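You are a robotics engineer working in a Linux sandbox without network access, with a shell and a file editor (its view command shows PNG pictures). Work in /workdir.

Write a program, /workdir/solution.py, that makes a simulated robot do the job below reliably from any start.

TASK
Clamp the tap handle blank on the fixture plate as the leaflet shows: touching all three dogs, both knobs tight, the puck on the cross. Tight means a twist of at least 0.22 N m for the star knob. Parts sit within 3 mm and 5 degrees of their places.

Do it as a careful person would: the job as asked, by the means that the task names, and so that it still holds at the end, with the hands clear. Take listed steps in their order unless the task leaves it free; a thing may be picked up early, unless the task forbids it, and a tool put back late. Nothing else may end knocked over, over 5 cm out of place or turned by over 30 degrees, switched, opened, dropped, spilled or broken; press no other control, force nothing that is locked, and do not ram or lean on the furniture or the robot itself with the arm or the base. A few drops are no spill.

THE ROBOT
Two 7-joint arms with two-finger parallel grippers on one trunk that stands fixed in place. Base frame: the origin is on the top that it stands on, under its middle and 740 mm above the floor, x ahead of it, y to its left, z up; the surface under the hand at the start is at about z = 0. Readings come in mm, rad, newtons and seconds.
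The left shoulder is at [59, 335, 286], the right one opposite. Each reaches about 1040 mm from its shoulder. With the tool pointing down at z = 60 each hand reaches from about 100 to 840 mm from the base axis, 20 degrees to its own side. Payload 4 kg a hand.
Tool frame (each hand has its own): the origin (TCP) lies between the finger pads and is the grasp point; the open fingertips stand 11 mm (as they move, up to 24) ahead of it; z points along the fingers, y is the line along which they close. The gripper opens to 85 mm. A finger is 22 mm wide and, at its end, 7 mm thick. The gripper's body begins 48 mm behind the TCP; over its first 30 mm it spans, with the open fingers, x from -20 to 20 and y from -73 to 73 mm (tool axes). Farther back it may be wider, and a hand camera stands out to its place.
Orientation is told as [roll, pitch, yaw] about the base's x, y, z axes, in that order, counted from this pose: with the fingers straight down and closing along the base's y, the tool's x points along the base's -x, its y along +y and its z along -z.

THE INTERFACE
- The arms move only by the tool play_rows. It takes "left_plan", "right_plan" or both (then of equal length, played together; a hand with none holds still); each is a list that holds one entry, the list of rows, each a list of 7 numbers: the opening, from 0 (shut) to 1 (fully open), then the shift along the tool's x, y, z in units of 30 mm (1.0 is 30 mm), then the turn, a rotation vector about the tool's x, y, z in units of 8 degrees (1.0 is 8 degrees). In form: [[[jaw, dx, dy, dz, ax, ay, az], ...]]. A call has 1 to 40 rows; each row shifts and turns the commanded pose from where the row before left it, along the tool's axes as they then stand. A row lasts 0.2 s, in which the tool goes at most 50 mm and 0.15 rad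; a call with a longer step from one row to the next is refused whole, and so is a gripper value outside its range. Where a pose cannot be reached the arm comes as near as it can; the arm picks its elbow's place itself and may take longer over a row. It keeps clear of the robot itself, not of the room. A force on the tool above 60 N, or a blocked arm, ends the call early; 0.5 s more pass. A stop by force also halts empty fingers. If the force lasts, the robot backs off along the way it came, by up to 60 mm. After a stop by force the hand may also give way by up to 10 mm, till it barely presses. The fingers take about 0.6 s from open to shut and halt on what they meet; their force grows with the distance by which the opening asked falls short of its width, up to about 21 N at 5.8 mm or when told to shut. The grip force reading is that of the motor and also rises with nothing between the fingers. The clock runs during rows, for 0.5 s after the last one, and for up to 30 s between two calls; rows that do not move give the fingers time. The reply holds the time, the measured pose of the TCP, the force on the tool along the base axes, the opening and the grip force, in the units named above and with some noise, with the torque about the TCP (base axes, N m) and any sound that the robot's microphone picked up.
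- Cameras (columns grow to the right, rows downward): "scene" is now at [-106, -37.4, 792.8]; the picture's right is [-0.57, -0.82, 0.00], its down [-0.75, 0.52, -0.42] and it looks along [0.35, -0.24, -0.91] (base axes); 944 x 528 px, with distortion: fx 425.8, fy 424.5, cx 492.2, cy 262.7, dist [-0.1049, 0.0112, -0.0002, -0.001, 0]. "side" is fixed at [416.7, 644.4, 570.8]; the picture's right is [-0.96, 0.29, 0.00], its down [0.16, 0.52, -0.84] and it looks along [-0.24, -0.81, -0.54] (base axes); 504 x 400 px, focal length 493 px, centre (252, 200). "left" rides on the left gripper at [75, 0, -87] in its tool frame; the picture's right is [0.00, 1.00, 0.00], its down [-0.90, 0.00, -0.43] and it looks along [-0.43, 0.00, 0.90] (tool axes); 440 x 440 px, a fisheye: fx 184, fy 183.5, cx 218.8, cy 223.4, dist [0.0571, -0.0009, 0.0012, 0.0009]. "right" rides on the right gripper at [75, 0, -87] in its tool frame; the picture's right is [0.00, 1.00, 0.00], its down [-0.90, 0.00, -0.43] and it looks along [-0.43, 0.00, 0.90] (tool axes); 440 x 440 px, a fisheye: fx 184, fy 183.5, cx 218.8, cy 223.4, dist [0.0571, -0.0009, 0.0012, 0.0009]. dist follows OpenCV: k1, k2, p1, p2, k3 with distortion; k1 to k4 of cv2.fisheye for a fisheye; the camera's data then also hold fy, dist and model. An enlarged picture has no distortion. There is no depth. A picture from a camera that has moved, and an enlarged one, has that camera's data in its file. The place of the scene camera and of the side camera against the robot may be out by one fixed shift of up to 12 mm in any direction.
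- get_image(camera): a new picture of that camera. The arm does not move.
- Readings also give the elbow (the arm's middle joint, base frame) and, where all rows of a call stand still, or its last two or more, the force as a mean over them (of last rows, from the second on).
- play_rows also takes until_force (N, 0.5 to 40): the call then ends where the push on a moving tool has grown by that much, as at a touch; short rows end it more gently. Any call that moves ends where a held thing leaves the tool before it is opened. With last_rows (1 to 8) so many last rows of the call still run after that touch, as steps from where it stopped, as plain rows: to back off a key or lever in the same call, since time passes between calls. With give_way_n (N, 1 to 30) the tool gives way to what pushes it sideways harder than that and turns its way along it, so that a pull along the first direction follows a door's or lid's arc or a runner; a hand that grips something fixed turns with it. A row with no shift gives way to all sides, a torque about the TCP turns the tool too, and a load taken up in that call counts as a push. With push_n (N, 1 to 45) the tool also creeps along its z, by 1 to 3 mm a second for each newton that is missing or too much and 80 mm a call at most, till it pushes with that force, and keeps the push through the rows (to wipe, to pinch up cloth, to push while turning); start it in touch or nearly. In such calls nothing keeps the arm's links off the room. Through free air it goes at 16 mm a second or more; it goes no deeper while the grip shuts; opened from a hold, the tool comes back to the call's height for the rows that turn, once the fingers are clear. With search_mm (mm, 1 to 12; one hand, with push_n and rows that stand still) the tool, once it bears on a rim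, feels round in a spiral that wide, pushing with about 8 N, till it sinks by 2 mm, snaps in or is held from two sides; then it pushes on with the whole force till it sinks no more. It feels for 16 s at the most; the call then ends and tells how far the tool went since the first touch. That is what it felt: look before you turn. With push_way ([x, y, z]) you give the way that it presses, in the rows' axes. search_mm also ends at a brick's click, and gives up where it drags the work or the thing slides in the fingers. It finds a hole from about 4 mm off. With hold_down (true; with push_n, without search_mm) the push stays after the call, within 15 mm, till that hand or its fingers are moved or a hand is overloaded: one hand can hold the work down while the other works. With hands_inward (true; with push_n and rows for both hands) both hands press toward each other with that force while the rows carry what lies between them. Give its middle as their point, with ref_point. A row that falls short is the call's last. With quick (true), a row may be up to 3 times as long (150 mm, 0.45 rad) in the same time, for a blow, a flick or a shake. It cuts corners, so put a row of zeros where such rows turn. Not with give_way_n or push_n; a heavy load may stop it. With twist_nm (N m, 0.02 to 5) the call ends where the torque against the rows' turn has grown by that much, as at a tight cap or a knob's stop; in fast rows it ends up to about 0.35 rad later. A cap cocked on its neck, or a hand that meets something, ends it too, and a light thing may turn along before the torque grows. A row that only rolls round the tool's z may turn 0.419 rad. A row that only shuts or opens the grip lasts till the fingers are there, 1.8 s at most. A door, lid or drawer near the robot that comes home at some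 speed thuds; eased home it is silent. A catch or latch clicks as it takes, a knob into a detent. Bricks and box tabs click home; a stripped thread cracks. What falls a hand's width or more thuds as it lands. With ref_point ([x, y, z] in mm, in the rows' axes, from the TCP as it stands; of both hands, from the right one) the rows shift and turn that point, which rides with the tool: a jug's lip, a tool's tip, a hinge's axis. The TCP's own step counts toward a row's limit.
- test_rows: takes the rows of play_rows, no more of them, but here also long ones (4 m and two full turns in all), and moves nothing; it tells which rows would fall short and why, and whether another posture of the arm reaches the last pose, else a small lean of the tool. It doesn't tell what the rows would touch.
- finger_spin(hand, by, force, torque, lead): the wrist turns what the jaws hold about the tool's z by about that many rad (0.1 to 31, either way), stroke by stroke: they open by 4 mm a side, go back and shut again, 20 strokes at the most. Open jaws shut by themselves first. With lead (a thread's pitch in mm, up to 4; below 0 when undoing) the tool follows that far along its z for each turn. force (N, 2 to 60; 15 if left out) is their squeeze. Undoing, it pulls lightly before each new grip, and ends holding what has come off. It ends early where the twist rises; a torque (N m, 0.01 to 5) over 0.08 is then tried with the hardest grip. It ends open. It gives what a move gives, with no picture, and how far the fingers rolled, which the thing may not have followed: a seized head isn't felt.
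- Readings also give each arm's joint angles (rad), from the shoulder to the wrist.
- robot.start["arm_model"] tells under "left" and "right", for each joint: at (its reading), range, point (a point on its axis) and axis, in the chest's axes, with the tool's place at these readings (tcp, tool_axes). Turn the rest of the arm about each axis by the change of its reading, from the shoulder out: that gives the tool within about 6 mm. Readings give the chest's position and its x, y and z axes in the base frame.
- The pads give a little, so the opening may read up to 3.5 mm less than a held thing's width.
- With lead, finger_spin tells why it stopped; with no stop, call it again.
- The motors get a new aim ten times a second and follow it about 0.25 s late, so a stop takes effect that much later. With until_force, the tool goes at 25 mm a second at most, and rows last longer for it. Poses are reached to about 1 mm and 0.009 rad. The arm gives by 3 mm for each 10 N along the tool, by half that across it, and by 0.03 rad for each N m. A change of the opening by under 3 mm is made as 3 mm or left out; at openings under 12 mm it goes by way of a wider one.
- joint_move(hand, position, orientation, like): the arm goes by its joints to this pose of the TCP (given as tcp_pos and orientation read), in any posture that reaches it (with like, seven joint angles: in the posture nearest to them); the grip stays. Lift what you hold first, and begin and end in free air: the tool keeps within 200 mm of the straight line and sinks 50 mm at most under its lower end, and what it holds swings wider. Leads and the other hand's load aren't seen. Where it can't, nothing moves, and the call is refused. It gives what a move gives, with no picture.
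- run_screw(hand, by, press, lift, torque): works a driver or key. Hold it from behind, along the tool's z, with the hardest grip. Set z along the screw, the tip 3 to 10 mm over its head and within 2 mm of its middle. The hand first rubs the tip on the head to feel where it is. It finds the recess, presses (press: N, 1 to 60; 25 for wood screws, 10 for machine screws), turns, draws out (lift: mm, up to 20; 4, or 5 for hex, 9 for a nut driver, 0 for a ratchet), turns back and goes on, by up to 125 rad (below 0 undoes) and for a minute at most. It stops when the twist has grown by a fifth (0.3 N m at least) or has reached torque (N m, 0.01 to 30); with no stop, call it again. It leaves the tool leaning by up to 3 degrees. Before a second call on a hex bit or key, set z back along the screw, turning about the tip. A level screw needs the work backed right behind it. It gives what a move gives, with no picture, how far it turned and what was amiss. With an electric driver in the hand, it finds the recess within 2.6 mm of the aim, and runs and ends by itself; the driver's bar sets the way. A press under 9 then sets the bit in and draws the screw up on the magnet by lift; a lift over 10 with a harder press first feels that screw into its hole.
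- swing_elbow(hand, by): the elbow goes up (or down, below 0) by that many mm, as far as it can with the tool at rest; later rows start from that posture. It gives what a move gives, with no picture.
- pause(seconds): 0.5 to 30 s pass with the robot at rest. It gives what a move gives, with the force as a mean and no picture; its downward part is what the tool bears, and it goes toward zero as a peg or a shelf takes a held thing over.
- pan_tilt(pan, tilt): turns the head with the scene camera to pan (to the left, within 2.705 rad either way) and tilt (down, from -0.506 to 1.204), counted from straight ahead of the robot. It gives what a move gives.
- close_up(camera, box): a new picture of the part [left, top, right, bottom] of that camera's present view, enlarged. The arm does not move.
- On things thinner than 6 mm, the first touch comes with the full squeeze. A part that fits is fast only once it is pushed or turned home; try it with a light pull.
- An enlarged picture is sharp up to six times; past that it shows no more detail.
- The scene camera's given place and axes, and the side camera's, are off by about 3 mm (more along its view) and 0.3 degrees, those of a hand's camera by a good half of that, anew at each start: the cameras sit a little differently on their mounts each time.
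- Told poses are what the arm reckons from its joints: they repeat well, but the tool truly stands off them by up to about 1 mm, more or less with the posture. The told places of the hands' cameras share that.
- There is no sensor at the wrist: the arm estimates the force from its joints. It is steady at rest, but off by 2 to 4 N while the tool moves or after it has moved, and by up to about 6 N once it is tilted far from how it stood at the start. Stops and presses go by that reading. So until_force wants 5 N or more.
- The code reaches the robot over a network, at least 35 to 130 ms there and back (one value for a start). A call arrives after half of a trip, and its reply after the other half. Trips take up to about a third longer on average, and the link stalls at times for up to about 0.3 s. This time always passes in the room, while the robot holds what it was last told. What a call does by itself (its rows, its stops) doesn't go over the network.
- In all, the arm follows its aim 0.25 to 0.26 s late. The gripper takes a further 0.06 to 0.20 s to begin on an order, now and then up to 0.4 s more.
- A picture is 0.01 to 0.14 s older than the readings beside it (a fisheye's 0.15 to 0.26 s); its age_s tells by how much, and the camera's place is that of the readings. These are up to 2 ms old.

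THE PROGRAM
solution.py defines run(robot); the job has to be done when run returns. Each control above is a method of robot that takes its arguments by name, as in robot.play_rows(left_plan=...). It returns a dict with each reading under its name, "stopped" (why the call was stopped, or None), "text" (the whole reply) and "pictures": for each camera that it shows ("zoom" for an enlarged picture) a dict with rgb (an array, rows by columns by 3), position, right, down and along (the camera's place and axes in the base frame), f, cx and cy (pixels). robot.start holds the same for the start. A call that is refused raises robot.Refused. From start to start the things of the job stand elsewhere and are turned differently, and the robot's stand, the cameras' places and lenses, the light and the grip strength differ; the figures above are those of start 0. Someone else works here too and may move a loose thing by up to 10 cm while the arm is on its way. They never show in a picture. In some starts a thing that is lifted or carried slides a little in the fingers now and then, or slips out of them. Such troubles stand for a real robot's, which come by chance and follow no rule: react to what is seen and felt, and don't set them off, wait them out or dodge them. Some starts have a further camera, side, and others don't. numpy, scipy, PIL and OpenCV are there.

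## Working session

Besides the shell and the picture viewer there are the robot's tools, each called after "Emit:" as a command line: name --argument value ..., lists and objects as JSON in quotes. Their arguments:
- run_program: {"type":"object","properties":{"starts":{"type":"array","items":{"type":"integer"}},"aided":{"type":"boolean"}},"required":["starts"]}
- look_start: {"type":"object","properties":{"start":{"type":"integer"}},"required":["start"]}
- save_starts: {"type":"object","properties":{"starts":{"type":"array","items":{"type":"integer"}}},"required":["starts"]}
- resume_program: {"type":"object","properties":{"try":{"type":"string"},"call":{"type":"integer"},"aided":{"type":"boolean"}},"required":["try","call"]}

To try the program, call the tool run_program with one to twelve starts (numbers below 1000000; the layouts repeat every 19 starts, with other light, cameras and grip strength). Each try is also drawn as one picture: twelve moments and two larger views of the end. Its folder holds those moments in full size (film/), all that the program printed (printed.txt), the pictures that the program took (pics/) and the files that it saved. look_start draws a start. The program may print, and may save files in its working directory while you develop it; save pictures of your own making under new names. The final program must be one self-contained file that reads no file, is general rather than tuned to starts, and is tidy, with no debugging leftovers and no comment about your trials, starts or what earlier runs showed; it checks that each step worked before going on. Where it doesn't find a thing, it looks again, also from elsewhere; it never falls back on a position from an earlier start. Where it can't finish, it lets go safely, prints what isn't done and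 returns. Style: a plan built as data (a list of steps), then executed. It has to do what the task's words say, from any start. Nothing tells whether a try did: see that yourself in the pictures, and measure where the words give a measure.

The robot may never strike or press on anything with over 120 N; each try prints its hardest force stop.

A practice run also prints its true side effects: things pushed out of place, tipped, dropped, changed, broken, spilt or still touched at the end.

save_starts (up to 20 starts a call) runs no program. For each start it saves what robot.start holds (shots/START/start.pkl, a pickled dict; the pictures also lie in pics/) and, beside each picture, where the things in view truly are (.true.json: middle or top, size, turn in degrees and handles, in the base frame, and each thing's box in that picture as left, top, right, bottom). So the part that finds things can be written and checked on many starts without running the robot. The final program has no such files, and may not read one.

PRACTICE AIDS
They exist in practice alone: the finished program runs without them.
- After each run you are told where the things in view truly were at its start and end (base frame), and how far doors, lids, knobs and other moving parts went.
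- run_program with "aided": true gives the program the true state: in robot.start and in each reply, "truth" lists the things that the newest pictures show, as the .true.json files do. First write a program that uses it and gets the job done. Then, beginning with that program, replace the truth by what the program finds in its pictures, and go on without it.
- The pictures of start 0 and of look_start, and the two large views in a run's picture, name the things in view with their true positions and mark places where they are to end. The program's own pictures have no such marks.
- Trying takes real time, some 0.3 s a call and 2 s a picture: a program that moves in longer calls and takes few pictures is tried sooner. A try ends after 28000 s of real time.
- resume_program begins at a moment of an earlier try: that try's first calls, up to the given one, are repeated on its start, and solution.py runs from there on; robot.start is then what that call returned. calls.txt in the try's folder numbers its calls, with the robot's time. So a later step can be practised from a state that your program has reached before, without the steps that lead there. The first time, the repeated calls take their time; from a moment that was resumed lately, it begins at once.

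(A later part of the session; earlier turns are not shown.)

```bash
cd /workdir; cat src/p3*.py
```

```text
# ---------------------------------------------------------------- the arms

FULL_OPENING = 85.0
HIGH = 88.0  # the height that hands and loads keep when they travel


class Arm:
    """One arm: its kinematics, its free paths and its moves."""

    def __init__(self, cell, side, start):
        self.cell, self.side = cell, side
        self.opening = min(FULL_OPENING, start[side + '_width'])
        self.held, self.hold, self.held_width = None, None, 0  # the load, its pose in the tool frame and its width
        self.failures = []  # tool poses at which something went wrong
        model = start['arm_model'][side]
        chest = frame(np.transpose(start['chest axes']), start['chest position'])
        self.at, self.limits = np.array(model['at']), np.array(model['range'])
        self.points = carry(chest, np.array(model['point']))
        self.axes = unit(np.array(model['axis']) @ chest[:3, :3].T)
        self.model_tool = chest @ frame(np.transpose(model['tool_axes']), model['tcp'])
        self.twists = np.zeros((7, 4, 4))
        self.twists[:, :3, :3] = np.cross(np.eye(3), self.axes[:, None])
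        self.twists[:, :3, 3] = np.cross(self.points, self.axes)
        self.upright, points, axes = self.forward(np.zeros(7))
        self.signs = np.sign([axis[1 if joint % 2 else 2] for joint, axis in enumerate(axes)])
        self.shoulder = np.array([*points[0, :2], points[1, 2]])
        self.lengths = np.diff([*points[1::2, 2], self.upright[2, 3]])
        self.column = Thing('column', shift(*self.shoulder[:2]))
        outward = np.sign(self.shoulder[1])
        self.rest = shift(*(self.shoulder + [170, 295 * outward, 50])) @ turn(Z, 180 + 60 * outward) @ DOWN
        self.at_rest = self.as_obstacles(self.posture(self.rest)[0])

    # readings

    def reading(self, name):
        return np.array(self.cell.reply[f'{self.side}_{name}'], float)

    @property
    def pose(self):
        axes = Rotation.from_euler('xyz', self.reading('orientation')).as_matrix()
        return frame(axes, self.reading('tcp_pos')) @ DOWN

    @property
    def joints(self):
        return self.reading('joint angles')

    @property
    def width(self):
        return float(self.reading('width'))

    @property
    def resting(self):
        return apart(self.pose, self.rest)[0] < 20

    # kinematics

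    def forward(self, joints):
        """The tool's pose and a point and the axis of each joint."""
        change = (joints - self.at)[..., None, None]
        links = np.eye(4) + np.sin(change) * self.twists + (1 - np.cos(change)) * (self.twists @ self.twists)
        for joint in range(1, 7):
            links[..., joint, :, :] = links[..., joint - 1, :, :] @ links[..., joint, :, :]
        points = carry(links, self.points[:, None])[..., 0, :]
        return links[..., 6, :, :] @ self.model_tool, points, (links[..., :3, :3] @ self.axes[..., None])[..., 0]

    def posture(self, poses):
        """Rough joint angles for tool poses with the elbow up, and how far (rad) they keep from all limits."""
        upper, fore, hand = self.lengths
        x, y, z = np.moveaxis(origin(poses) - hand * poses[..., :3, 2] - self.shoulder, -1, 0)
        span = np.sqrt(x * x + y * y + z * z)
        bend = np.arccos(np.clip((span ** 2 - upper ** 2 - fore ** 2) / (2 * upper * fore), -1, 1))
        swing = np.arctan2(y, x)
        lift = np.arctan2(np.hypot(x, y), z) - np.arctan2(fore * np.sin(bend), upper + fore * np.cos(bend))
        forearm = spin(swing[..., None] * Z) @ spin((lift + bend)[..., None] * Y)
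        wrist = np.swapaxes(forearm, -1, -2) @ poses[..., :3, :3] @ self.upright[:3, :3].T
        joints = self.signs * np.stack([swing, lift, 0 * swing, bend, np.arctan2(wrist[..., 1, 2], wrist[..., 0, 2]),
                                        np.arccos(np.clip(wrist[..., 2, 2], -1, 1)),
                                        np.arctan2(wrist[..., 2, 1], -wrist[..., 2, 0])], -1)
        room = np.minimum(joints - self.limits[:, 0], self.limits[:, 1] - joints) - [0.9, 0, 0, 0, 1.3, 0, 0.25]
        return joints, np.minimum(room.min(-1), np.minimum(bend - 0.35, np.abs(joints[..., 5]) - 0.25))

    def solve(self, pose, joints):
        """The joint angles for a tool pose, near the given ones."""
        for _ in range(6):
            tool, points, axes = self.forward(joints)
            miss = np.r_[(origin(pose) - origin(tool)) / 300, rotation_between(tool, pose)]
            jacobian = np.hstack([np.cross(axes, origin(tool) - points) / 300, axes])
            joints = joints + jacobian @ np.linalg.solve(jacobian.T @ jacobian + 1e-3 * np.eye(6), miss)
        return joints

    def effort(self, poses, since=None):
        """A cost of going to tool poses: about the seconds it takes, more near joint limits, infinite beyond."""
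        joints, room = self.posture(poses)
        seconds = np.abs(joints - (self.joints if since is None else since)).max(-1) / 0.6
        return np.where(room > 0.04, seconds + 25 * np.maximum(0, 0.3 - room), np.inf)

    # free paths

    def link_points(self, joints):
        shoulder, elbow, wrist = np.moveaxis(self.forward(joints)[1][..., 1::2, None, :], -3, 0)
        share = np.linspace(0.2, 1, 5)[:, None]
        return np.concatenate([shoulder + share * (elbow - shoulder), elbow + share * (wrist - elbow)], -2)

    def as_obstacles(self, joints):
        points = [*self.link_points(joints), *carry(self.forward(joints)[0], np.outer([-30, -110, -200], Z))]
        return [Thing('link', shift(*point)) for point in points]

    @property
    def other(self):
        return next(arm for arm in self.cell.arms if arm is not self)

    def link_clearance(self, joints, others=None):
        """How far the upper arm and forearm keep from everything; the other arm counts as resting unless given."""
        body = [part for part in self.cell.trunk if part is not self.column] + (others or self.other.at_rest)
        return self.cell.world.distance(self.link_points(joints), body).min(-1) - 50

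    def balls(self):
        """The balls of the gripper and of what it holds."""
        if self.held is None:
            return gripper_balls(self.opening)
        return np.vstack([gripper_balls(self.width), carry_balls(self.hold, balls_of(self.held.kind))])

    def clearance(self, poses, balls, ignore=(), floor=0.0, others=None):
        """How far balls that ride with the tool keep from everything, at each of the poses."""
        body = self.cell.trunk + (others or self.other.at_rest)
        return (self.cell.world.distance(carry(poses, balls[:, :3]), body, ignore, floor) - balls[:, 3]).min(-1)

    def route(self, goal):
        """Tool poses along a free way to the goal, or None."""
        start, balls = self.pose, self.balls()
        others = self.other.as_obstacles(self.other.joints)
        ends = self.clearance(np.array([start, goal]), balls, floor=HIGH - 18, others=others)
        first, last = self.joints, self.solve(goal, self.posture(goal)[0])
        middle = self.posture(shift(*(self.shoulder + [300, -0.45 * self.shoulder[1], 20])) @ turn(Z, 180) @ DOWN)[0]
        raised = [[self.solve(shift(z=rise) @ start, first), self.solve(shift(z=rise) @ goal, last)]
                  for rise in (40, 90, 160)]
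        ways = [[], raised[0][:1], raised[0][1:], *raised, [middle], [raised[1][0], middle, raised[1][1]]]
        for growth, vias in itertools.product((0.1, 0.0), ways):
            stops = [first, *vias, last]
            joints = np.vstack([np.linspace(a, b, int(np.abs(a - b).max() / 0.04) + 2)
                                for a, b in zip(stops, stops[1:])])
            if np.abs(np.clip(joints, *self.limits.T) - joints).max() > 0.02:
                continue
            poses = self.forward(joints)[0]
            share = np.linspace(0, 1, len(poses))[:, None]
            poses[:, :3, 3] += (1 - share) * origin(start - poses[0]) + share * origin(goal - poses[-1])
            wanted = np.minimum(15, np.minimum(ends[0] - 2 + growth * apart(poses, start)[0],
                                               ends[1] - 2 + growth * apart(poses, goal)[0]))
            links = self.link_clearance(joints, others)
            if (growth or wanted.min() > 0) and links.min() > min(0, links[0] - 10) \
                    and (self.clearance(poses, balls, floor=HIGH - 18, others=others) >= wanted).all():
                return [*poses[1:-1], goal]
        return None

    # moves

    def rows(self, poses, step=40.0, twist=7.5):
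        """Rows that lead from the present pose along the poses, each of at most `step` mm and `twist` degrees."""
        path = np.array([self.pose, *poses])
        length, swing = apart(path[:-1], path[1:])
        marks = np.r_[0, np.cumsum(np.maximum(np.maximum(length / step, swing / twist), 1e-6))]
        rows, last = [], path[0]
        for mark in np.linspace(0, marks[-1], int(np.ceil(marks[-1])) + 1)[1:]:
            leg = min(np.searchsorted(marks, mark), len(poses))
            a, b, share = path[leg - 1], path[leg], (mark - marks[leg - 1]) / (marks[leg] - marks[leg - 1])
            pose = frame(spin(share * rotation_between(a, b)) @ a[:3, :3], origin(a + share * (b - a)))
            change = inverse(last) @ pose
            rows.append(self.row(origin(change), np.degrees(rotation_between(np.eye(4), change))))
            last = pose
        return rows

    def row(self, move=(0, 0, 0), degrees=(0, 0, 0)):
        return [self.opening / FULL_OPENING, *(float(mm) / 30 for mm in move), *(float(d) / 8 for d in degrees)]

    def play(self, rows, **options):
        """Plays rows; tells why they were stopped, or None."""
        for first in range(0, len(rows), 40):
            self.cell.call('play_rows', **{self.side + '_plan': [rows[first:first + 40]]}, **options)
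            if self.held and self.width < 4:
                thing = self.give_up_load()
                raise Trouble(f'the {thing.kind} slipped out of the fingers')
            if self.cell.reply['stopped']:
                break
        return self.cell.reply['stopped']

    def go(self, *poses):
        """Moves through free air and checks that the hand has arrived."""
        length = apart(self.pose, poses[-1])[0]
        stopped = self.play(self.rows(poses) + [self.row()])
        distance, degrees = apart(self.pose, poses[-1])
        if stopped or distance > 6 + 0.015 * length or degrees > 2.5:
            self.fail(poses[-1], f'the {self.side} hand did not arrive ({stopped or "it fell short"})')

    def travel(self, goal):
        path = self.route(goal)
        if path is None:
            self.fail(goal, f'no free way for the {self.side} hand')
        self.go(*path)
        elbows = self.forward(np.array([self.joints, self.posture(goal)[0]]))[1][:, 3]
        if norm(elbows[1] - elbows[0]) > 90:
            self.cell.call('swing_elbow', hand=self.side, by=float(elbows[1, 2] - elbows[0, 2] + 10))

    def feel(self, goal, beyond=(0, 0, 0), force=7.0):
        """Moves gently to the goal and on by `beyond`, unless it meets something; tells how far it is from the goal."""
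        left = apart(self.pose, goal)[0]
        while True:
            stopped = self.play(self.rows([shift(*beyond) @ goal], step=5) + [self.row()], until_force=force)
            before, left = left, apart(self.pose, goal)[0]
            if not stopped or left < 1.5 or before - left < 1:
                return left

    def settle(self, goal):
        """Works off the last millimetre to a goal."""
        for _ in range(3):
            if apart(self.pose, goal)[0] > 0.6:
                self.go(goal)

    def roll(self, degrees, lead=0.0, step=23.9, **options):
        """Rolls the tool about its z, following a thread's lead; tells why it was stopped, or None."""
        count = int(abs(degrees) // step) + 1
        return self.play([self.row(lead * degrees / 360 / count * Z, degrees / count * Z)] * count, **options)

    def own_axes(self, vector):
        return [float(part) for part in vector @ self.pose[:3, :3]]

    def set_opening(self, opening):
        self.opening = float(np.clip(opening, 0, FULL_OPENING))
        self.play([self.row()])

    def give_up_load(self):
        """Notes that the fingers no longer hold their load, which then has to be looked for."""
        thing, self.held = self.held, None
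        thing.pose = self.pose @ self.hold
        self.cell.world.lost.append(thing)
        return thing

    def fail(self, pose, message):
        self.failures.append(pose)
        raise Trouble(message)
```

```bash
cd /workdir; cat src/p6*.py src/p7*.py
```

```text
# ---------------------------------------------------------------- choosing how to hold a thing

FINGER_ROOM = 9.0  # how much wider than a thing the fingers are opened
EASED = shift(z=2.5)  # coming close to what lies below costs less than coming close to what stands beside


@dataclass
class Grips:
    """Ways to hold a kind of thing at one width: tool poses in its frame, with a cost for holding it poorly."""
    width: float
    tools: np.ndarray
    costs: np.ndarray
    exact: bool = True  # whether the thing keeps its pose as the fingers shut


def rate_grips(width, centre, spots, axes, aside, depth):
    """Grips with the tips `depth` past the centre, and which of the spots around the centre their pads bear on."""
    tip = fingertip(width)
    tools = shift(*centre) @ axes @ DOWN @ shift(-aside, 0, depth - tip)
    local = carry(inverse(tools), centre + spots)
    on_pad = (np.abs(local[..., 0]) < 11) & (local[..., 2] < tip)
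    contact = on_pad.sum(1) / on_pad.sum(1).max()
    lever = norm(on_pad @ spots) / np.maximum(on_pad.sum(1), 1)
    return tools, np.where(contact > 0.3, 5 * (1 - contact) ** 2 + lever / 6 + np.abs(aside) / 12, np.inf), on_pad


@functools.cache
def grips_across(kind, max_pitch=135, by_pin=False):
    """Grips that close across a thing's body, or across its pin, pitched from its own upright by up to max_pitch."""
    solid = SOLIDS[kind][by_pin]
    width = 2 * solid.half_x if by_pin else WIDTHS[kind]
    if solid.round:
        pitch, aside, depth, flip = grid(range(-135, 136, 15), range(-9, 10, 3), np.arange(-4.5, 16, 2.5), [0])
        lines = [-8.3, 8.3] if solid.lobe_depth else [0]
    else:
        pitch, aside, depth, flip = grid(range(-40, 41, 8), [0], np.arange(-6, 11, 1.0), range(0, SYMMETRY[kind], 180))
        lines = range(-10, 11, 2)
    half_height = (solid.high - solid.low) / 2
    x, z = grid(lines, np.arange(0.5 - half_height, half_height))
    tools, costs, on_pad = rate_grips(width, np.array([solid.x, 0, solid.low + half_height]), np.c_[x, 0 * x, z],
                                      turn(Y, pitch) @ turn(Z, flip), aside, depth)
    usable = np.isfinite(costs) & (np.abs(pitch) <= max_pitch)
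    if solid.lobe_depth:
        usable &= (on_pad.reshape(len(tools), 2, -1).sum(2).min(1) >= 3) & (depth < 9)
    if not solid.round:
        usable &= lowest(tools, gripper_balls(width)) > 1.5
    if by_pin:
        balls = gripper_balls(width)
        usable &= (solid_distance(SOLIDS[kind][0], carry(tools, balls[:, :3])) - balls[:, 3]).min(1) > 1.5
    return Grips(width, tools[usable], (costs + np.abs(pitch) / 60 + 5 * by_pin)[usable])


@functools.cache
def grips_endwise(kind, skew=0):
    """Grips that close on the two ends of a round thing, or askew to its axis."""
    aside, depth, flip = grid(range(-9, 10, 3), np.arange(2, 11, 2.0), [0, 180])
    axes = turn(X, 90.0) @ turn(Z, float(skew))
    rims = np.vstack([rim for solid in SOLIDS[kind] for rim in rims_of(solid)]) @ axes[:3, :3]
    low, high = rims.min(0), rims.max(0)
    tools, costs, _ = rate_grips((high - low)[1], axes[:3, :3] @ (low + high) / 2, carry(axes @ turn(X, 90.0), circle(7, 0, 0, 0)),
                                 axes @ turn(Z, flip), aside, depth)
    usable = np.isfinite(costs)
    return Grips((high - low)[1], tools[usable], costs[usable] + (8 if skew else 3), exact=not skew)


def grips_at(point, facing, width=0, opening=0):
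    """Ways to have the fingertips at a point of the plate, with upright sides that face a heading.

    These sides are the pads if the fingers are to shut to a width, else the edges of the shut fingers.
    """
    lean, flip = grid(range(-30, 31, 15), (0, 180))
    axes = turn(Z, facing) @ turn(X, lean) @ turn(Z, flip + 90 * (width > 0)) @ DOWN @ shift(z=-fingertip(width))
    return Grips(opening, shift(*point) @ shift(z=-lowest(axes, gripper_balls(width)[:8])) @ axes, np.abs(lean) / 15)


def all_grips(kind, askew):
    """The families of grips by which a thing can at least be moved elsewhere."""
    if askew:
        return [grips_endwise(kind, skew) for skew in range(-75, 76, 15) if skew and is_round(kind)]
    return [grips_across(kind), *([grips_endwise(kind)] if is_round(kind) else []),
            *([grips_across(kind, by_pin=True)] if kind in ('dog', 'post') else [])]


def alike(kind, pose):
    """The poses of a thing that can't be told from the given one; for a round thing one has a level y."""
    if SYMMETRY[kind] < 60 and tilt(pose) > 1:
        pose = pose @ turn(Z, np.degrees(np.arctan2(pose[2, 1], pose[2, 0])))
    return pose @ turn(Z, np.arange(0, 360, SYMMETRY[kind]))


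def backed_off(tools, balls):
    """The poses from which hands come in along their fingers."""
    return tools @ shift(z=-np.maximum(65, (HIGH - lowest(tools, balls)) / np.maximum(-tools[..., 2, 2], 0.4)))


def cost_of_room(room):
    return np.where(room > 1.5, 0.2 * np.maximum(0, 6 - room) ** 2, np.inf)


class Options:
    """What it costs to have the hand at a thing, for each grip (rows) and each of its like poses (columns)."""

    def __init__(self, arm, thing, pose, grips, opening, roll):
        self.arm, self.thing, self.poses = arm, thing, alike(thing.kind, pose)
        self.open, self.shut = gripper_balls(opening), gripper_balls(grips.width)
        self.rolls = turn(Z, np.arange(30, roll + 1, 30.0))
        self.tools = self.poses @ grips.tools[:, None]
        lean = angle(self.tools[..., :3, 2], -Z)
        usable = (lean < 63) & (lowest(self.tools, self.shut[:8]) > 1.5)
        self.plain, self.cost = np.full((2, *lean.shape), np.inf)
        self.checked = np.zeros(lean.shape, bool)
        if usable.any():
            self.plain[usable] = (lean[usable] / 25) ** 2 + 0.3 * arm.effort(self.tools[usable])
        for failure in arm.failures:
            distance, degrees = apart(self.tools, failure)
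            self.plain += 4 * (distance < 120) * (degrees < 25)
        usable = np.isfinite(self.plain)
        if usable.any():
            room = arm.clearance(np.array([np.eye(4), EASED])[:, None] @ self.tools[usable], self.shut[:8], [thing])
            self.cost[usable] = np.where(room[0] > 1.5, self.plain[usable] + cost_of_room(room[1]), np.inf)

    def check(self, rows):
        """Brings the cost of the best option of each of these grips up to date with the whole way in and out."""
        columns = self.cost[rows].argmin(1)
        fresh = ~self.checked[rows, columns]
        if not fresh.any():
            return
        index = rows[fresh], columns[fresh]
        tools = EASED @ self.tools[index][:, None]
        hover, rolled = backed_off(tools, self.open), tools @ self.rolls
        empty = np.concatenate([tools @ shift(z=-np.array([0, 8, 20, 40])), rolled], 1)
        loaded = shift(z=np.array([0, 15, 40, 90])) @ tools
        room = np.min([self.arm.clearance(empty, self.open, [self.thing]).min(1),
                       self.arm.clearance(loaded, self.shut, [self.thing]).min(1),
                       self.arm.clearance(hover, self.open, [self.thing]).min(1) - 4], 0)
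        joints, reach = self.arm.posture(np.concatenate([tools, hover, loaded[:, -1:], rolled], 1))
        free = (reach.min(1) > 0.04) & (self.arm.link_clearance(joints[:, :3]).min(1) > 5)
        self.cost[index] = np.where(free, self.plain[index] + cost_of_room(room), np.inf)
        self.checked[index] = True

    def sure_cost(self):
        return np.where(self.checked, self.cost, np.inf)


@dataclass
class Move:
    """A way for an arm to take a thing and to set it at a target."""
    cost: float
    arm: Arm
    thing: Thing
    grips: Grips
    opening: float
    grip: np.ndarray  # the tool's pose in the thing's frame
    start: np.ndarray  # the thing's pose now, as this grip counts it
    target: np.ndarray


def plan_move(arm, thing, grips, target=None, room=FINGER_ROOM, roll=0):
    """The cheapest free way to hold a thing where it is and at the target, where the hand can then roll; or None."""
    poses = [pose for pose in (None if thing is arm.held else thing.pose, target) if pose is not None]
    ends = [Options(arm, thing, pose, grips, grips.width + room, roll * (pose is poses[-1])) for pose in poses]
    for _ in range(40):
        hoped = grips.costs + sum(end.cost.min(1) for end in ends)
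        sure = grips.costs + sum(end.sure_cost().min(1) for end in ends)
        if sure.min() <= hoped.min() + 0.4:
            break
        for end in ends:
            end.check(np.argsort(hoped)[:min(30, np.isfinite(hoped).sum())])
    row = sure.argmin()
    if np.isinf(sure[row]):
        return None
    start, target = (end.poses[end.sure_cost()[row].argmin()] for end in (ends[0], ends[-1]))
    return Move(sure[row], arm, thing, grips, grips.width + room, grips.tools[row], start, target)


def cheapest(moves, good_enough=5.0):
    """The first good move, else the cheapest; or None."""
    best = None
    for move in filter(None, moves):
        best = move if best is None or move.cost < best.cost else best
        if best.cost < good_enough:
            break
    return best


# ---------------------------------------------------------------- the robot as a whole

class Cell:
    """The robot, with what it knows of the table. One arm works at a time; the other rests at its side."""

    def __init__(self, robot):
        self.robot, self.reply = robot, robot.start
        self.world = World()
        self.arms = [Arm(self, side, robot.start) for side in ('left', 'right')]
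        for arm in self.arms:
            arm.camera = Camera(self, arm.side, robot.start['pictures'][arm.side], arm)
        self.scene = Camera(self, 'scene', robot.start['pictures']['scene'])
        self.trunk = [Thing('mast', np.eye(4))] + [arm.column for arm in self.arms]

    def call(self, control, **arguments):
        self.reply = getattr(self.robot, control)(**arguments)

    def make_way_for(self, arm):
        """Brings the other arm, or both, to rest."""
        for other in self.arms:
            if other is not arm and not other.resting:
                other.travel(other.rest)

    def arms_for(self, point):
        """The arms, the handier one for a place first."""
        return sorted(self.arms, key=lambda arm: norm((point - arm.shoulder)[:2]) + 450 * arm.resting)

    def turn_head(self, pan):
        self.call('pan_tilt', pan=pan, tilt=1.2)
        self.scene.mount = picture_pose(self.robot.get_image(camera='scene')['pictures']['scene'])

    def view_from_elsewhere(self, arm, point, half_width, earlier=(), height=None, yaw=None, sides=range(0, 360, 30)):
        """Brings a hand's camera over the point, well away from the earlier views, and takes a picture."""
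        self.make_way_for(arm)
        height = height or max(160 + 0.4 * half_width, 1.75 * half_width)
        yaws = np.r_[heading(arm.pose @ DOWN), np.arange(0, 360, 30.0)] if yaw is None else [yaw]
        slant, azimuth, yaws, lean, rise = grid([0.3, 0.5, 0.7], np.radians(sides), yaws, [0, 15, 30, -15], [0, 40, 110])
        eyes = point + (height + rise)[:, None] * np.c_[slant * np.cos(azimuth), slant * np.sin(azimuth), 1 + 0 * slant]
        poses = frame(np.eye(3), eyes) @ turn(unit(np.cross(Z, point - arm.shoulder)), lean) @ turn(Z, yaws) @ DOWN
        poses = poses @ shift(*-origin(arm.camera.mount))
        off_axis = angle((poses @ arm.camera.mount)[:, :3, 2], point - eyes)
        cost = np.maximum(arm.effort(poses), apart(poses, arm.pose)[0] / 200)
        cost += 2 * slant ** 2 + np.abs(lean) / 30 + rise / 20 + np.where(off_axis < 35, (off_axis / 25) ** 2, np.inf)
        for view in earlier:
            cost[angle(eyes - point, view.eye - point) < 30] = np.inf
        balls = arm.balls()
        for index in np.argsort(cost)[:min(400, np.isfinite(cost).sum())]:
            sight = np.linspace(eyes[index], point, 20)[2:-4]
            in_the_way = norm(sight[:, None] - carry(poses[index], balls[:, :3])) - balls[:, 3]
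            if (in_the_way.min(1) > np.linspace(3, 20, len(sight))).all() \
                    and arm.clearance(poses[index], balls, floor=HIGH - 18) > 18 \
                    and self.world.distance_to_things(sight, self.trunk).min() > 0:
                path = arm.route(poses[index])
                if path:
                    arm.go(*path)
                    return arm.camera.look(point, half_width)
        return None


def close_half_width(kind):
    return max(50, EXTENT[kind] - 8)


class Scout:
    """Finds the things, and keeps the knowledge of them up to date."""

    def __init__(self, cell):
        self.cell, self.world = cell, cell.world
        self.unused_overview = None
        self.standard = 1.0  # lowered a little by each search that was in vain

    def overview(self, pan=-0.1):
        """With the arms out of the way: a wide view of the table, and sharper views of its parts."""
        self.cell.make_way_for(None)
        self.cell.turn_head(pan)
        wide = [self.cell.scene.look([330, -100, 0], 720)]
        sharp = [self.cell.scene.look([x, y, 15], 235) for x in (165, 385) for y in (220, -130, -480)]
        links = [link for arm in self.cell.arms for link in arm.at_rest]
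        for view in wide + sharp:
            view.cover_things(self.cell.trunk + links + self.world.all('leaflet'))
        return wide, sharp

    def find_fixture(self, kind, wide, sharp):
        wide = [view.without(self.world.things) for view in wide]
        views, freedom, flips = (wide, SLIDING, [0]) if kind == 'leaflet' else (sharp, LEVEL, [0, 180])
        rated = []
        for guess in sightings(kind, wide)[:3]:
            fit(guess, wide, SLIDING, off=10)
            for flip in flips:
                thing = fit(Thing(kind, guess.pose @ turn(Z, flip)), views, freedom, off=8)
                rated.append((support(thing, views)[0], thing))
        score, thing = best_of(rated)
        if score < CONFIRMED:
            raise Trouble(f'the {kind} was not found')
        return thing

    def survey(self, pan):
        """Finds the plate, the pin board and the leaflet, and trues the cameras on the plate."""
        self.world.things.clear()
        wide, sharp = self.overview(pan)
        for kind in FIXTURES:
            self.world.add(self.find_fixture(kind, wide, sharp))
        plate, scene = self.world.plate, self.cell.scene
        as_seen = plate.pose
        plate.pose = shift(z=-as_seen[2, 3]) @ as_seen
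        for arm in self.cell.arms:
            views = self.calibration_views(arm, origin(plate.pose) + PLATE_TOP * Z)
            place = origin(plate.pose)[:2]
            plate.pose = search('plate', views, [turn(Z, heading(plate.pose))], place - 20, place + 20, [9], 2, 1)[0][1]
            calibrate(plate, views)
            if support(plate, views)[0] < CONFIRMED:
                raise Trouble(f'the {arm.side} camera does not make out the plate')
        change = plate.pose @ inverse(as_seen)
        scene.correction = inverse(scene.mount) @ change @ scene.mount @ scene.correction
        calibrate(plate, sharp + views)
        for thing, views in zip(self.world.things[1:], (sharp, wide)):
            thing.pose = change @ thing.pose
            thing.pose[2, 3] = 0
            fit(thing, views, SLIDING, off=8)
        for view in wide + sharp:
            view.cover_things(self.world.all('leaflet'))
        self.unused_overview = wide, sharp

    def calibration_views(self, arm, point):
        facing = np.degrees(np.arctan2(*(arm.shoulder - point)[1::-1]))
        views = [self.cell.view_from_elsewhere(arm, point, 120, height=200, yaw=facing + yaw) for yaw in (-70, 0, 70)]
        if not any(views):
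            raise Trouble(f'the {arm.side} camera finds no place to look at the plate from')
        return list(filter(None, views))

    def hand_view(self, point, half_width, **choices):
        """A view of a place by whichever hand can take it, in a list."""
        views = (self.cell.view_from_elsewhere(arm, point, half_width, **choices) for arm in self.cell.arms_for(point))
        return list(itertools.islice(filter(None, views), 1))

    def searches(self):
        """Views to look for missing things in, from the likeliest places on: for large things and for small ones."""
        last_place = self.world.lost[-1].centre if self.world.lost else np.array([300.0, 0, 20])
        while self.world.lost:
            thing = self.world.lost.pop()
            if self.world.missing(thing.kind):
                views = self.hand_view(np.r_[thing.centre[:2], 20], min(220, 100 + EXTENT[thing.kind]))
                yield views, views
        (wide, sharp), self.unused_overview = self.unused_overview or self.overview(), None
        if any(self.world.missing(kind) for kind in PARTS if not is_round(kind)):
            wide = wide + self.hand_view(self.cell.arms[1].shoulder * [1, 1, 0] + [235, -150, 20], 220)
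        yield wide, sharp
        places = np.stack(grid([170, 400], [-560, -310, -60, 190, 440], [20]), -1)
        for place in sorted(places, key=lambda place: norm(place - last_place)):
            views = self.hand_view(place, 160)
            yield views, views

    def take_stock(self):
        """Makes sure that the place of every part is known."""
        for thing in list(self.world.lost):
            if self.world.missing(thing.kind) and self.inspect(thing, expected=True):
                self.world.lost.remove(thing)
        searches, inspected = self.searches(), []
        while any(map(self.world.missing, PARTS)):
            large, small = next(searches, (None, None))
            if large is None:
                self.standard *= 0.88
                raise Trouble('not found: ' + ', '.join(filter(self.world.missing, PARTS)))
            for kind in filter(self.world.missing, PARTS):
                views = [view.without(self.world.things) for view in (small if is_round(kind) else large)]
                guesses = [guess for guess in sightings(kind, views, self.world) if not self.is_taken(guess)]
                for guess in guesses[:self.world.missing(kind) + 2]:
                    if self.world.missing(kind) and not any(other.kind == kind and norm(other.centre - guess.centre) < 8 for other in inspected):
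                        inspected.append(guess)
                        self.inspect(guess)
        self.world.lost.clear()
        self.standard = 1.0

    def is_taken(self, thing):
        """Whether a known part is where this one is thought to be."""
        return any(norm(thing.centre - other.centre) < 11 for other in self.world.things if other.kind in PARTS)

    def inspect(self, guess, expected=False):
        """Looks at a place from two sides, and takes in the thing if it is there."""
        half_width, views = close_half_width(guess.kind), []
        for arm in self.cell.arms_for(guess.centre):
            while len(views) < 2 and (view := self.cell.view_from_elsewhere(arm, guess.centre, half_width, views)):
                views.append(view)
        if len(views) < 2:
            return None
        thing = fit(copy.copy(guess), views, LEVEL, self.world)
        score = support(thing, views, self.world)[0] * expected
        if score < CONVINCING:
            other_score, other = identify(guess, [view.without(self.world.things) for view in views], self.world)
            if other_score > max(1.2 * score, MISTAKABLE.get(guess.kind, CONFIRMED) * self.standard):
                thing = other
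            elif score < 0.3:
                return None
        if self.is_taken(thing):
            return None
        self.world.add(thing)
        for blank in self.world.all('blank'):
            if thing.kind == 'puck' and norm(thing.centre - blank.centre) < 30:
                seen = fit(copy.copy(blank), views, LEVEL, self.world.without(blank), off=3)
                thing.pose = blank.pose @ inverse(seen.pose) @ thing.pose
        return thing

    def follow_plate(self, view):
        """Corrects the place of the plate, and with it that of all that stands on it, if a view shows it well."""
        plate, others = self.world.plate, self.world.without(self.world.plate)
        fits = [fit(copy.copy(plate), [view], SLIDING, others, off) for off in (2, 8)]
        score, seen = best_of((support(seen, [view], others)[0], seen) for seen in fits)
        if score < 0.25 or angle(view.pose[:3, 2], -Z) > 55:
            return
        before, plate.pose = inverse(plate.pose), seen.pose
        for thing in others.things:
            if thing.kind in PARTS and solid_distance(SOLIDS['plate'][0], carry(before, thing.centre[None] * [1, 1, 0]) + Z) < 0:
                thing.pose = plate.pose @ before @ thing.pose

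    def locate(self, thing, place):
        """Finds a flat part anew that lies near its place on the plate; tells how far off it is, in mm and degrees."""
        views = self.hand_view(thing.centre, close_half_width(thing.kind))
        if views:
            self.follow_plate(views[0])
            place = self.world.plate.pose @ place
            centre, rests = Thing(thing.kind, place).centre, turn(Z, heading(place) + np.arange(-12, 13.0))
            thing.pose = search(thing.kind, views, rests, centre[:2] - 25, centre[:2] + 25, centre[2:], 1.5, 1)[0][1]
            if support(fit(thing, views, SLIDING, self.world), views, self.world)[0] > 0.2:
                return apart(thing.pose, place)
        self.world.forget(thing)
        raise Trouble(f'the {thing.kind} is not to be seen at its place')

    def gap(self, part, dog):
        """Measures in a close view along a long part's side how far it is from the top of a dog, which may lean."""
        x, y, _ = origin(inverse(part.pose) @ dog.pose)
        outward = np.sign(y) * Y if abs(x) < SOLIDS[part.kind][0].half_x else np.sign(x) * X
        along = heading(part.pose) + 90 * outward[0]
        views = self.hand_view(dog.centre - 14 * part.pose[:3, :3] @ outward, 42, sides=(along, along + 180))
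        if not views:
            raise Trouble('there is no place to look at the dogs from')
        seen = [fit(copy.copy(thing), views, SLIDING, self.world.without(thing)) for thing in (part, dog)]
        place = origin(inverse(seen[0].pose) @ seen[1].pose) * [1, 1, 0] + Z
        return solid_distance(SOLIDS[part.kind][0], place[None])[0] - WIDTHS['dog'] / 2

    def review(self, views, thing=None):
        """Forgets the parts that are missing from views, and corrects the place of the one that they are aimed at."""
        for part in [other for other in self.world.things if other.kind in PARTS]:
            others = self.world.without(part)
            if part is thing:
                fit(part, views, SLIDING, others)
            score, share = support(part, views, others)
            if share > 0.7 and score < 0.3:
                if part is thing or support(fit(copy.copy(part), views, SLIDING, others, off=3), views, others)[0] < 0.2:
                    self.world.forget(part)
```

```bash
cd /workdir; cat src/p8*.py src/p9*.py
```

```text
# ---------------------------------------------------------------- the steps of the job

@dataclass(frozen=True, eq=False)
class Step:
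    """What to do, with which kind of thing, and where: in the plate's frame, whose z = 0 is the table."""
    action: str
    kind: str
    place: tuple = (0, 0, 0)
    heading: float = 0.0

    @property
    def pose(self):
        return shift(*self.place) @ turn(Z, self.heading)

    def __str__(self):
        return f'{self.action} the {self.kind} at {self.place[:2]}'


ENTRY = {'dog': 13.5, 'post': 13.5, 'bar': 20.0}  # how far a part slides into its hole or onto its stud
SHORT_OF_DOGS = shift(6, -4)  # where long parts are set down, to be pushed home afterwards
PLAY = {'strip': 25, 'blank': 25, 'puck': 1.8}  # how far from its place a part may be seen; 6 in a hole or on a stud
MAX_GAP = 0.5  # between the blank and a dog
FLUSH = PLATE_TOP + 3  # the height of fingertips that bear on both the strip and the blank
SHOVES = [((-125, 18), 0), ((24, -27.5), 90), ((125, 0), 180)]  # where on a long part, and toward which heading
STUD_TOP, THREAD_PITCH = 70.0, 1.25
KNOB_DROP = 4.5  # a knob that catches on its stud while it is held jolts the plate, so it is let go of just above
SNUG_TWIST, FINAL_TWIST = 0.25, 0.4  # N m
PARKING_SPOTS = [(22.5, -42.5), (-22.5, -42.5), (0, -74), (0, -36), (22.5, -76), (-22.5, -76), (135, -42.5), (-135, -42.5)]
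PARKING_RESTS = {  # pegs are laid down; a puck or knob that is let go of at a slant falls upright
    'dog': attitudes((90,), 45), 'post': attitudes((90,), 45), 'bar': turn(Z, np.array([0, 180, 90, 270.0])),
    'puck': attitudes((0, 20, 38, 55, 90), 90), 'knob': attitudes((0, 20, 38, 55, 90), 90),
}


class Worker:
    """Carries the steps out. Whether a part is in its place is always judged by where it was last seen."""

    def __init__(self, cell, plan):
        self.cell, self.world, self.plan = cell, cell.world, plan
        self.scout = Scout(cell)
        self.finished = set()  # the steps whose result can't be told from a part's place
        self.tries = Counter()

    # the state of the job

    def place_of(self, step):
        return self.world.plate.pose @ step.pose

    def occupant(self, step):
        """The part that sits at a step's place, or None."""
        for thing in self.world.all(step.kind):
            x, y, z = origin(inverse(self.place_of(step)) @ thing.pose)
            askew = apart(alike(thing.kind, thing.pose), self.place_of(step))[1].min()
            if np.hypot(x, y) < PLAY.get(step.kind, 6) and -3.5 < z < (10.5 if step.kind == 'knob' else 3.5) \
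                    and tilt(thing.pose) < (8 if step.kind == 'dog' else 4) and (is_round(step.kind) or askew < 13):
                return thing
        return None

    def open_places(self, kind):
        return [step for step in self.plan if (step.action, step.kind) == ('put', kind) and not self.is_done(step)]

    def loose(self):
        placed = [self.occupant(step) for step in self.plan if step.action == 'put']
        return [thing for thing in self.world.things if thing.kind in PARTS and thing not in placed]

    def is_done(self, step):
        return self.occupant(step) is not None if step.action == 'put' else step in self.finished

    def gaps(self, step):
        """How far the blank is from each of the three dogs."""
        dog_steps = [other for other in self.plan if other.kind == 'dog']
        for dog_step in dog_steps:
            self.occupant(dog_step).pose = self.place_of(dog_step)
        return np.array([self.scout.gap(self.occupant(step), self.occupant(dog_step)) for dog_step in dog_steps])

    # handling

    def approach(self, move):
        """Brings the fingers down at a thing, after a last look at it; tells the pose that they are meant to have."""
        arm, thing = move.arm, move.thing
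        grip = inverse(thing.pose) @ move.start @ move.grip
        self.cell.make_way_for(arm)
        arm.opening = move.opening
        arm.travel(backed_off(thing.pose @ grip, arm.balls()))
        if thing is self.world.plate:
            self.scout.follow_plate(arm.camera.look(origin(thing.pose @ grip), 110))
        else:
            self.last_look(arm.camera, thing)
        goal = thing.pose @ grip
        if arm.feel(goal @ shift(z=-25)) > 4 or arm.feel(goal) > 3:
            if thing.kind in PARTS:
                self.world.forget(thing)
            arm.fail(goal, f'the fingers met something on their way to the {thing.kind}')
        return goal

    def last_look(self, camera, thing):
        before, along = thing.centre, thing.pose[:3, 0]
        toward_end = np.sign((origin(camera.pose) - before) @ along) * max(0, SOLIDS[thing.kind][0].half_x - 60)
        view = camera.look(before + toward_end * along, close_half_width(thing.kind) - abs(toward_end) / 2)
        self.scout.review([view], thing)
        if self.world.lost or norm(thing.centre - before) > 3.5:
            raise Trouble(f'something has moved at the {thing.kind}')

    def reach(self, grips):
        """Brings the fingers of a hand down at a point of the plate; tells the arm and the pose it is meant to have."""
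        plate = self.world.plate
        move = cheapest(plan_move(arm, plate, grips, room=0) for arm in self.cell.arms_for(origin(plate.pose @ grips.tools[0])))
        if move is None:
            raise Trouble('there is no room for the fingers on the plate')
        return move.arm, self.approach(move)

    def shove(self, step, spot, facing):
        """Pushes the strip and what lies on it with the edge of the shut fingers, to a little past their place."""
        thing, place, way = self.occupant(step), self.place_of(step), turn(Z, facing)[:3, 0]
        off = origin(inverse(place) @ thing.pose @ shift(*spot) - shift(*spot))
        stroke = 7 + max(0, -off @ way)
        start = np.r_[np.add(step.place[:2], spot), FLUSH] - (11 + stroke) * way
        arm, pose = self.reach(grips_at(start, facing))
        arm.feel(shift(*(stroke + 2) * place[:3, :3] @ way) @ pose, force=8)
        thing.pose = place @ shift(*(off - (off @ way) * way))
        arm.go(pose)
        self.withdraw(arm)

    def pinch(self, point, facing, width):
        """Shuts the fingers at a point of the plate and opens them again, which squares what lies between them."""
        arm, pose = self.reach(grips_at(point, facing, width, width + 22))
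        arm.settle(pose)
        arm.set_opening(0)
        squared = abs(arm.width - width) < 4
        arm.set_opening(width + 12)
        self.withdraw(arm)
        if not squared:
            raise Trouble('the fingers did not close on what they were to square')

    def shut_on(self, move):
        arm = move.arm
        arm.set_opening(0)
        if not (move.grips.width - 4.5 if move.grips.exact else 6) < arm.width < move.grips.width + 4.5:
            arm.fail(arm.pose, f'the fingers closed to {arm.width:.0f} mm, which is not the width of the {move.thing.kind}')

    def pick(self, move):
        arm, thing = move.arm, move.thing
        start = inverse(thing.pose) @ move.start
        self.approach(move)
        x, _, z = origin(inverse(arm.pose) @ thing.pose @ start) - origin(inverse(move.grip))
        self.world.forget(thing)
        self.shut_on(move)
        self.world.lost.remove(thing)
        self.finished -= {step for step in self.finished if (step.action, step.kind) == ('snug', thing.kind)}
        arm.held, arm.hold, arm.held_width = thing, shift(x, 0, z) @ inverse(move.grip), move.grips.width
        if arm.feel(shift(z=15) @ arm.pose, force=12) > 5:
            arm.give_up_load()
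            arm.fail(arm.pose, f'the {thing.kind} is stuck')
        arm.go(shift(z=max(15, HIGH - lowest(arm.pose, arm.balls()))) @ arm.pose)

    def check_hold(self, arm):
        """Looks whether the load has slid or turned in the fingers."""
        kind, tool = arm.held.kind, arm.pose
        resting = Thing(kind, tool @ arm.hold)
        point = origin(tool @ shift(x=100, z=15)) if kind in ('strip', 'blank') else resting.centre
        views = [arm.camera.look(point, min(70, EXTENT[kind] + 5))]
        freedom = np.zeros((4, 6))
        freedom[:3, :3], freedom[3, 3:] = tool[:3, :3].T, tool[:3, 1]
        rated = []
        for drop, swing, turns in [(0, 0, False), *itertools.product((0, 4, 8), (0, -12, 12), [True])]:
            pose = shift(z=-drop) @ tool @ shift(z=15) @ turn(Y, swing) @ shift(z=-15) @ arm.hold
            thing = fit(Thing(kind, pose), views, freedom[:3 + turns])
            rated.append((support(thing, views)[0] * (1 if turns else 1.2), thing))
        score, thing = best_of(rated)
        aside = (thing.centre - resting.centre) @ tool[:3, 1]
        hold = shift(y=-aside) @ inverse(tool) @ thing.pose
        distance, degrees = apart(hold, arm.hold)
        if score > 0.3 and (distance > 4 or degrees > 3):
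            arm.hold = hold

    def aim(self, arm, target, entry=0):
        """Carries the load to right above the target; tells the tool's pose that brings it there."""
        plate, balls = self.world.plate, arm.balls()
        on_plate = inverse(plate.pose) @ target
        goal = target @ inverse(arm.hold)
        arm.travel(shift(z=max(entry + 15, HIGH - lowest(goal, balls))) @ goal)
        self.check_hold(arm)
        view = arm.camera.look(origin(target), 110)
        view.cover_things([Thing(arm.held.kind, arm.pose @ arm.hold)])
        self.scout.follow_plate(view)
        goal = plate.pose @ on_plate @ inverse(arm.hold)
        arm.go(shift(z=origin(arm.pose - goal)[2]) @ goal)
        return goal

    def lower(self, arm, target, entry=0):
        """Carries the load over the target and lowers it; tells how far above the target it came to rest."""
        goal = self.aim(arm, target, entry)
        if arm.feel(shift(z=entry + 6) @ goal) < 4:
            arm.go(shift(z=entry + 4) @ goal)
            arm.feel(goal, beyond=-4 * Z, force=6)
        return origin(arm.pose - goal)[2]

    def feel_for_hole(self, arm):
        """Presses down and feels round till the load sinks; tells how far it sank."""
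        before = arm.pose
        arm.play([arm.row()] * 3, push_n=10, search_mm=4, push_way=arm.own_axes(-Z))
        return origin(before - arm.pose)[2]

    def seat(self, arm, target):
        """Brings the load to where it can be let go of at the target; tells whether it got there."""
        if arm.held.kind == 'knob':
            goal = self.aim(arm, shift(z=KNOB_DROP) @ target)
            if arm.feel(goal) < 2.5:
                arm.settle(goal)
            return apart(arm.pose, goal)[0] < 4
        entry = ENTRY.get(arm.held.kind, 0)
        left = self.lower(arm, target, entry)
        if entry and 3 < left < entry + 5:
            left -= self.feel_for_hole(arm)
        return left < max(4, entry - 6)

    def release(self, arm, drop=0.0):
        """Lets go of the load, draws the hand back and looks at where the thing has come to lie."""
        thing = arm.give_up_load()
        thing.pose = shift(z=-drop) @ thing.pose
        arm.set_opening(arm.held_width + FINGER_ROOM)
        self.withdraw(arm)
        if self.scout.inspect(levelled(thing) if tilt(thing.pose) < 10 else thing, expected=tilt(thing.pose) < 10):
            self.world.lost.remove(thing)

    def withdraw(self, arm):
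        if lowest(arm.pose, arm.balls()) < HIGH - 5:
            arm.go(arm.pose @ shift(z=-20), backed_off(arm.pose, arm.balls()))

    def target_of(self, step):
        """Where a step's part is set down."""
        if step.kind == 'knob':
            return shift(z=STUD_TOP - 1 - step.place[2]) @ self.place_of(step)
        return self.place_of(step) @ SHORT_OF_DOGS if step.kind in ('strip', 'blank') else self.place_of(step)

    def direct_move(self, thing, step):
        """A move that brings a part straight to its place; a knob is held upright, so that it can be turned."""
        grips, roll = (grips_across('knob', 0), 120) if thing.kind == 'knob' else (grips_across(thing.kind), 0)
        target = self.target_of(step)
        arms = self.cell.arms_for((thing.centre + origin(target)) / 2)
        return cheapest(plan_move(arm, thing, grips, target, roll=roll) for arm in arms)

    def is_free(self, kind, pose, things, room):
        balls = carry_balls(pose, balls_of(kind))
        return (World(things).distance_to_things(balls[:, :3]) - balls[:, 3]).min() > room

    def parking_poses(self, thing):
        """Poses in which a part can be left on spots of the plate that are free and stay so, the best first."""
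        others = [other for other in self.world.things if other is not thing and other is not self.world.plate]
        others += [Thing(kind, self.target_of(step)) for kind in PARTS if kind != thing.kind for step in self.open_places(kind)]
        rims = np.vstack([rim for solid in SOLIDS[thing.kind] for rim in rims_of(solid)])
        for rest in PARKING_RESTS.get(thing.kind, ()):
            rest = rest @ shift(*-Thing(thing.kind, np.eye(4)).centre)
            rest = shift(z=PLATE_TOP - carry(rest, rims)[:, 2].min()) @ rest
            poses = (self.world.plate.pose @ shift(*spot) @ rest for spot in PARKING_SPOTS)
            yield from itertools.islice((pose for pose in poses if self.is_free(thing.kind, pose, others, 12)), 2)

    def parking_move(self, thing, askew):
        """A move that leaves a part where it is easier to take for its own step; or None."""
        step = self.open_places(thing.kind)[0]
        takes = sorted(((move.cost, arm, grips) for arm in self.cell.arms for grips in all_grips(thing.kind, askew)
                        if (move := plan_move(arm, thing, grips))), key=lambda take: take[0])
        fallback = None
        for pose in self.parking_poses(thing) if takes else ():
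            onward = self.direct_move(Thing(thing.kind, pose), step) if tilt(pose) < 1 or thing.kind in ENTRY else True
            if onward or fallback is None:
                move = cheapest((plan_move(arm, thing, grips, pose) for _, arm, grips in takes), takes[0][0] + 5)
                if move and onward:
                    return move
                fallback = fallback or move
        return fallback

    def choose(self, things, step):
        """The move for a step; of the last two parts of a kind it leaves one that can be brought to the other place."""
        moves = (self.direct_move(thing, step) for thing in sorted(things, key=lambda thing: round(tilt(thing.pose) / 20)))
        if len(things) == 2 and step.kind in ('bar', 'knob'):
            moves = list(moves)
            for move in filter(None, moves):
                other = things[things[0] is move.thing]
                move.cost += 10 * (self.direct_move(other, self.open_places(step.kind)[1]) is None)
        return cheapest(moves)

    def park_one(self, things):
        """Moves the first of these things that can be moved to a parking spot."""
        move = next(filter(None, (self.parking_move(thing, askew) for askew in (False, True) for thing in things)), None)
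        if move is None:
            self.world.forget(things[0])
            raise Trouble(f'there is no way to take the {things[0].kind}')
        self.pick(move)
        self.lower(move.arm, move.target)
        self.release(move.arm)

    # actions

    def survey(self, step):
        self.scout.survey(pan=(-0.1, 0.15, -0.35)[self.tries[step] % 3])
        self.finished.add(step)

    def put(self, step):
        loose = self.loose()
        things = [thing for thing in loose if thing.kind == step.kind]
        in_the_way = [thing for thing in loose if thing not in things
                      and not self.is_free(step.kind, self.target_of(step), [thing], 5)]
        if in_the_way:
            return self.park_one(in_the_way)
        move = self.choose(things, step)
        if move is None:
            near = [other for other in loose if min(norm(other.centre - thing.centre) for thing in things) < 70]
            return self.park_one(sorted(near, key=lambda thing: thing.kind != step.kind))
        arm = move.arm
        self.pick(move)
        for _ in range(3):
            if self.seat(arm, move.target):
                return self.release(arm, KNOB_DROP * (step.kind == 'knob'))
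            arm.go(shift(z=max(5, HIGH - lowest(arm.pose, arm.balls()))) @ arm.pose)
        arm.fail(arm.pose, f'the {step.kind} does not go into its place')

    def snug(self, step):
        """Looks whether a long part is at the dogs, and pushes it there if it is not.

        The dogs sit loosely and would lean if the blank were pushed against them. The strip meets them at their feet,
        so the fingers always bear on both parts, and leave the blank flush with the strip.
        """
        leeway = 0.1 * self.tries[step]
        near = self.scout.locate(self.occupant(step), step.pose)[0] < 1.5 + 2 * leeway
        wide = near and step.kind == 'blank' and self.gaps(step) > MAX_GAP + leeway
        if near and not np.any(wide):
            return self.finished.add(step)
        for spot, facing in SHOVES if near and wide[0] and leeway else SHOVES[1:]:
            self.shove(step, spot, facing)
        self.pinch((22, step.place[1] + 1.2, FLUSH), 90, WIDTHS[step.kind])

    def square(self, step):
        """Looks whether a bar lies square to the blank, and turns it by its heel if it does not."""
        if self.scout.locate(self.occupant(step), step.pose)[1] < 2.5:
            return self.finished.add(step)
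        self.pinch(origin(step.pose @ shift(-44, 0, 2)), 0, WIDTHS['bar'])

    def look_again(self, thing, expected):
        self.world.things.remove(thing)
        found = self.scout.inspect(Thing(thing.kind, expected), expected=True)
        if not found:
            self.world.lost.append(thing)
        return found

    def reach_knob(self, step):
        """Brings the fingers down round a knob; tells the move and by how many degrees the hand can then roll."""
        knob = self.occupant(step)
        for stroke in (240, 180, 120, 60):
            if move := cheapest(plan_move(arm, knob, grips_across('knob', 0), room=13, roll=stroke)
                                for arm in self.cell.arms_for(knob.centre)):
                self.approach(move)
                return move, stroke
        raise Trouble('there is no room to turn the knob')

    def loosen(self, step):
        self.finished.discard(step)
        move, stroke = self.reach_knob(step)
        for _ in range(-(-180 // stroke)):
            move.arm.roll(stroke)
            self.shut_on(move)
            move.arm.roll(-stroke, THREAD_PITCH)
            move.arm.set_opening(move.opening)
        self.withdraw(move.arm)

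    def tighten(self, step):
        """Screws a knob down, stroke by stroke, till it takes the twist."""
        move, stroke = self.reach_knob(step)
        arm, knob, tight = move.arm, move.thing, False
        first = heading(arm.pose)

        def turned():
            return (first - heading(arm.pose) + 30) % 360 - 30

        for _ in range(12 * 360 // stroke):
            self.shut_on(move)
            if arm.roll(stroke - turned(), THREAD_PITCH, twist_nm=SNUG_TWIST):
                arm.set_opening(move.opening)
                self.shut_on(move)
                tight = 'torque' in (arm.roll(30, THREAD_PITCH, step=1.2, twist_nm=FINAL_TWIST) or '')
            arm.set_opening(move.opening)
            if tight:
                break
            arm.roll(-60 * ((turned() + 5) // 60))
        expected = shift(*origin(self.place_of(step))) @ turn(Z, heading(arm.pose @ inverse(move.grip)))
        self.withdraw(arm)
        knob = self.look_again(knob, expected)
        if not (tight and knob and abs(origin(knob.pose - expected)[2]) < 3):
            raise Trouble('the knob is not tight on its bar')
        self.finished.add(step)

    def verify(self, step):
        """Measures whether the clamped blank still touches the dogs; if not, the clamping is undone to be done over."""
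        if (self.gaps(step) < 2 * MAX_GAP + 0.2 * self.tries[step]).all():
            return self.finished.add(step)
        self.finished -= {other for other in self.plan if other.action == 'square' or other.kind == 'blank'}
        for other in self.plan:
            if other.action == 'tighten':
                self.loosen(other)

    def check(self, step):
        """Draws the hands clear and looks once more at all the parts."""
        self.scout.review(self.scout.overview()[1])
        if not self.world.lost:
            self.finished.add(step)

    def recover(self):
        """After trouble: sets down what is held, opens the fingers and draws the hands back."""
        for arm in self.cell.arms:
            if arm.held:
                self.put_aside(arm)
            elif arm.opening == 0:
                arm.set_opening(arm.width + FINGER_ROOM)
            self.withdraw(arm)

    def put_aside(self, arm):
        thing = arm.held
        if lowest(arm.pose, arm.balls()) > HIGH - 25:
            grips = Grips(arm.held_width, inverse(arm.hold)[None], np.zeros(1))
            poses = itertools.chain(self.parking_poses(thing), [thing.pose])
            move = next(filter(None, (plan_move(arm, thing, grips, pose) for pose in poses)), None)
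            if move:
                self.lower(arm, move.target)
            else:
                arm.feel(shift(z=-lowest(arm.pose, arm.balls())) @ arm.pose)
        self.release(arm)


# ---------------------------------------------------------------- the plan

STOCK_PLACE = (-2.4, 34.9)  # the middle of a long part that touches all three dogs
PLAN = [
    Step('survey', 'plate'),
    *(Step('put', 'dog', (*hole, 18)) for hole in ((-135, 25), (-45, 70), (90, 70))),
    Step('put', 'strip', (*STOCK_PLACE, 18)),
    Step('snug', 'strip', (*STOCK_PLACE, 18)),
    Step('put', 'blank', (*STOCK_PLACE, 26)),
    Step('snug', 'blank', (*STOCK_PLACE, 26)),
    *(Step('put', 'post', (u, -65, 18)) for u, _ in STUDS),
    *(Step('put', 'bar', (*stud, 50), heading=90) for stud in STUDS),
    *(Step('put', 'knob', (*stud, 62)) for stud in STUDS),
    Step('snug', 'blank', (*STOCK_PLACE, 26)),
    *(Step('square', 'bar', (*stud, 50), heading=90) for stud in STUDS),
    *(Step('tighten', 'knob', (*stud, 62)) for stud in STUDS),
    Step('verify', 'blank', (*STOCK_PLACE, 26)),
    Step('put', 'puck', (*STOCK_PLACE, 50)),
    Step('check', 'plate'),
]
MAX_TRIES = 12


def run(robot):
    worker = Worker(Cell(robot), PLAN)
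    troubles = (Trouble, robot.Refused)

    def undone():
        return [step for step in PLAN if not worker.is_done(step)]

    while undone() and max(worker.tries.values(), default=0) < MAX_TRIES:
        step = undone()[0]
        try:
            worker.recover()
            if step.action != 'survey':
                worker.scout.take_stock()
                step = undone()[0]
            getattr(worker, step.action)(step)
        except troubles as trouble:
            print(f'Trouble with "{step}": {trouble}')
        worker.tries[step] += 1
    try:
        worker.recover()
        worker.cell.make_way_for(None)
    except troubles as trouble:
        print(f'Trouble on the way to rest: {trouble}')
    print('Not done: ' + '; '.join(map(str, undone())) if undone() else 'The blank is clamped.')
```

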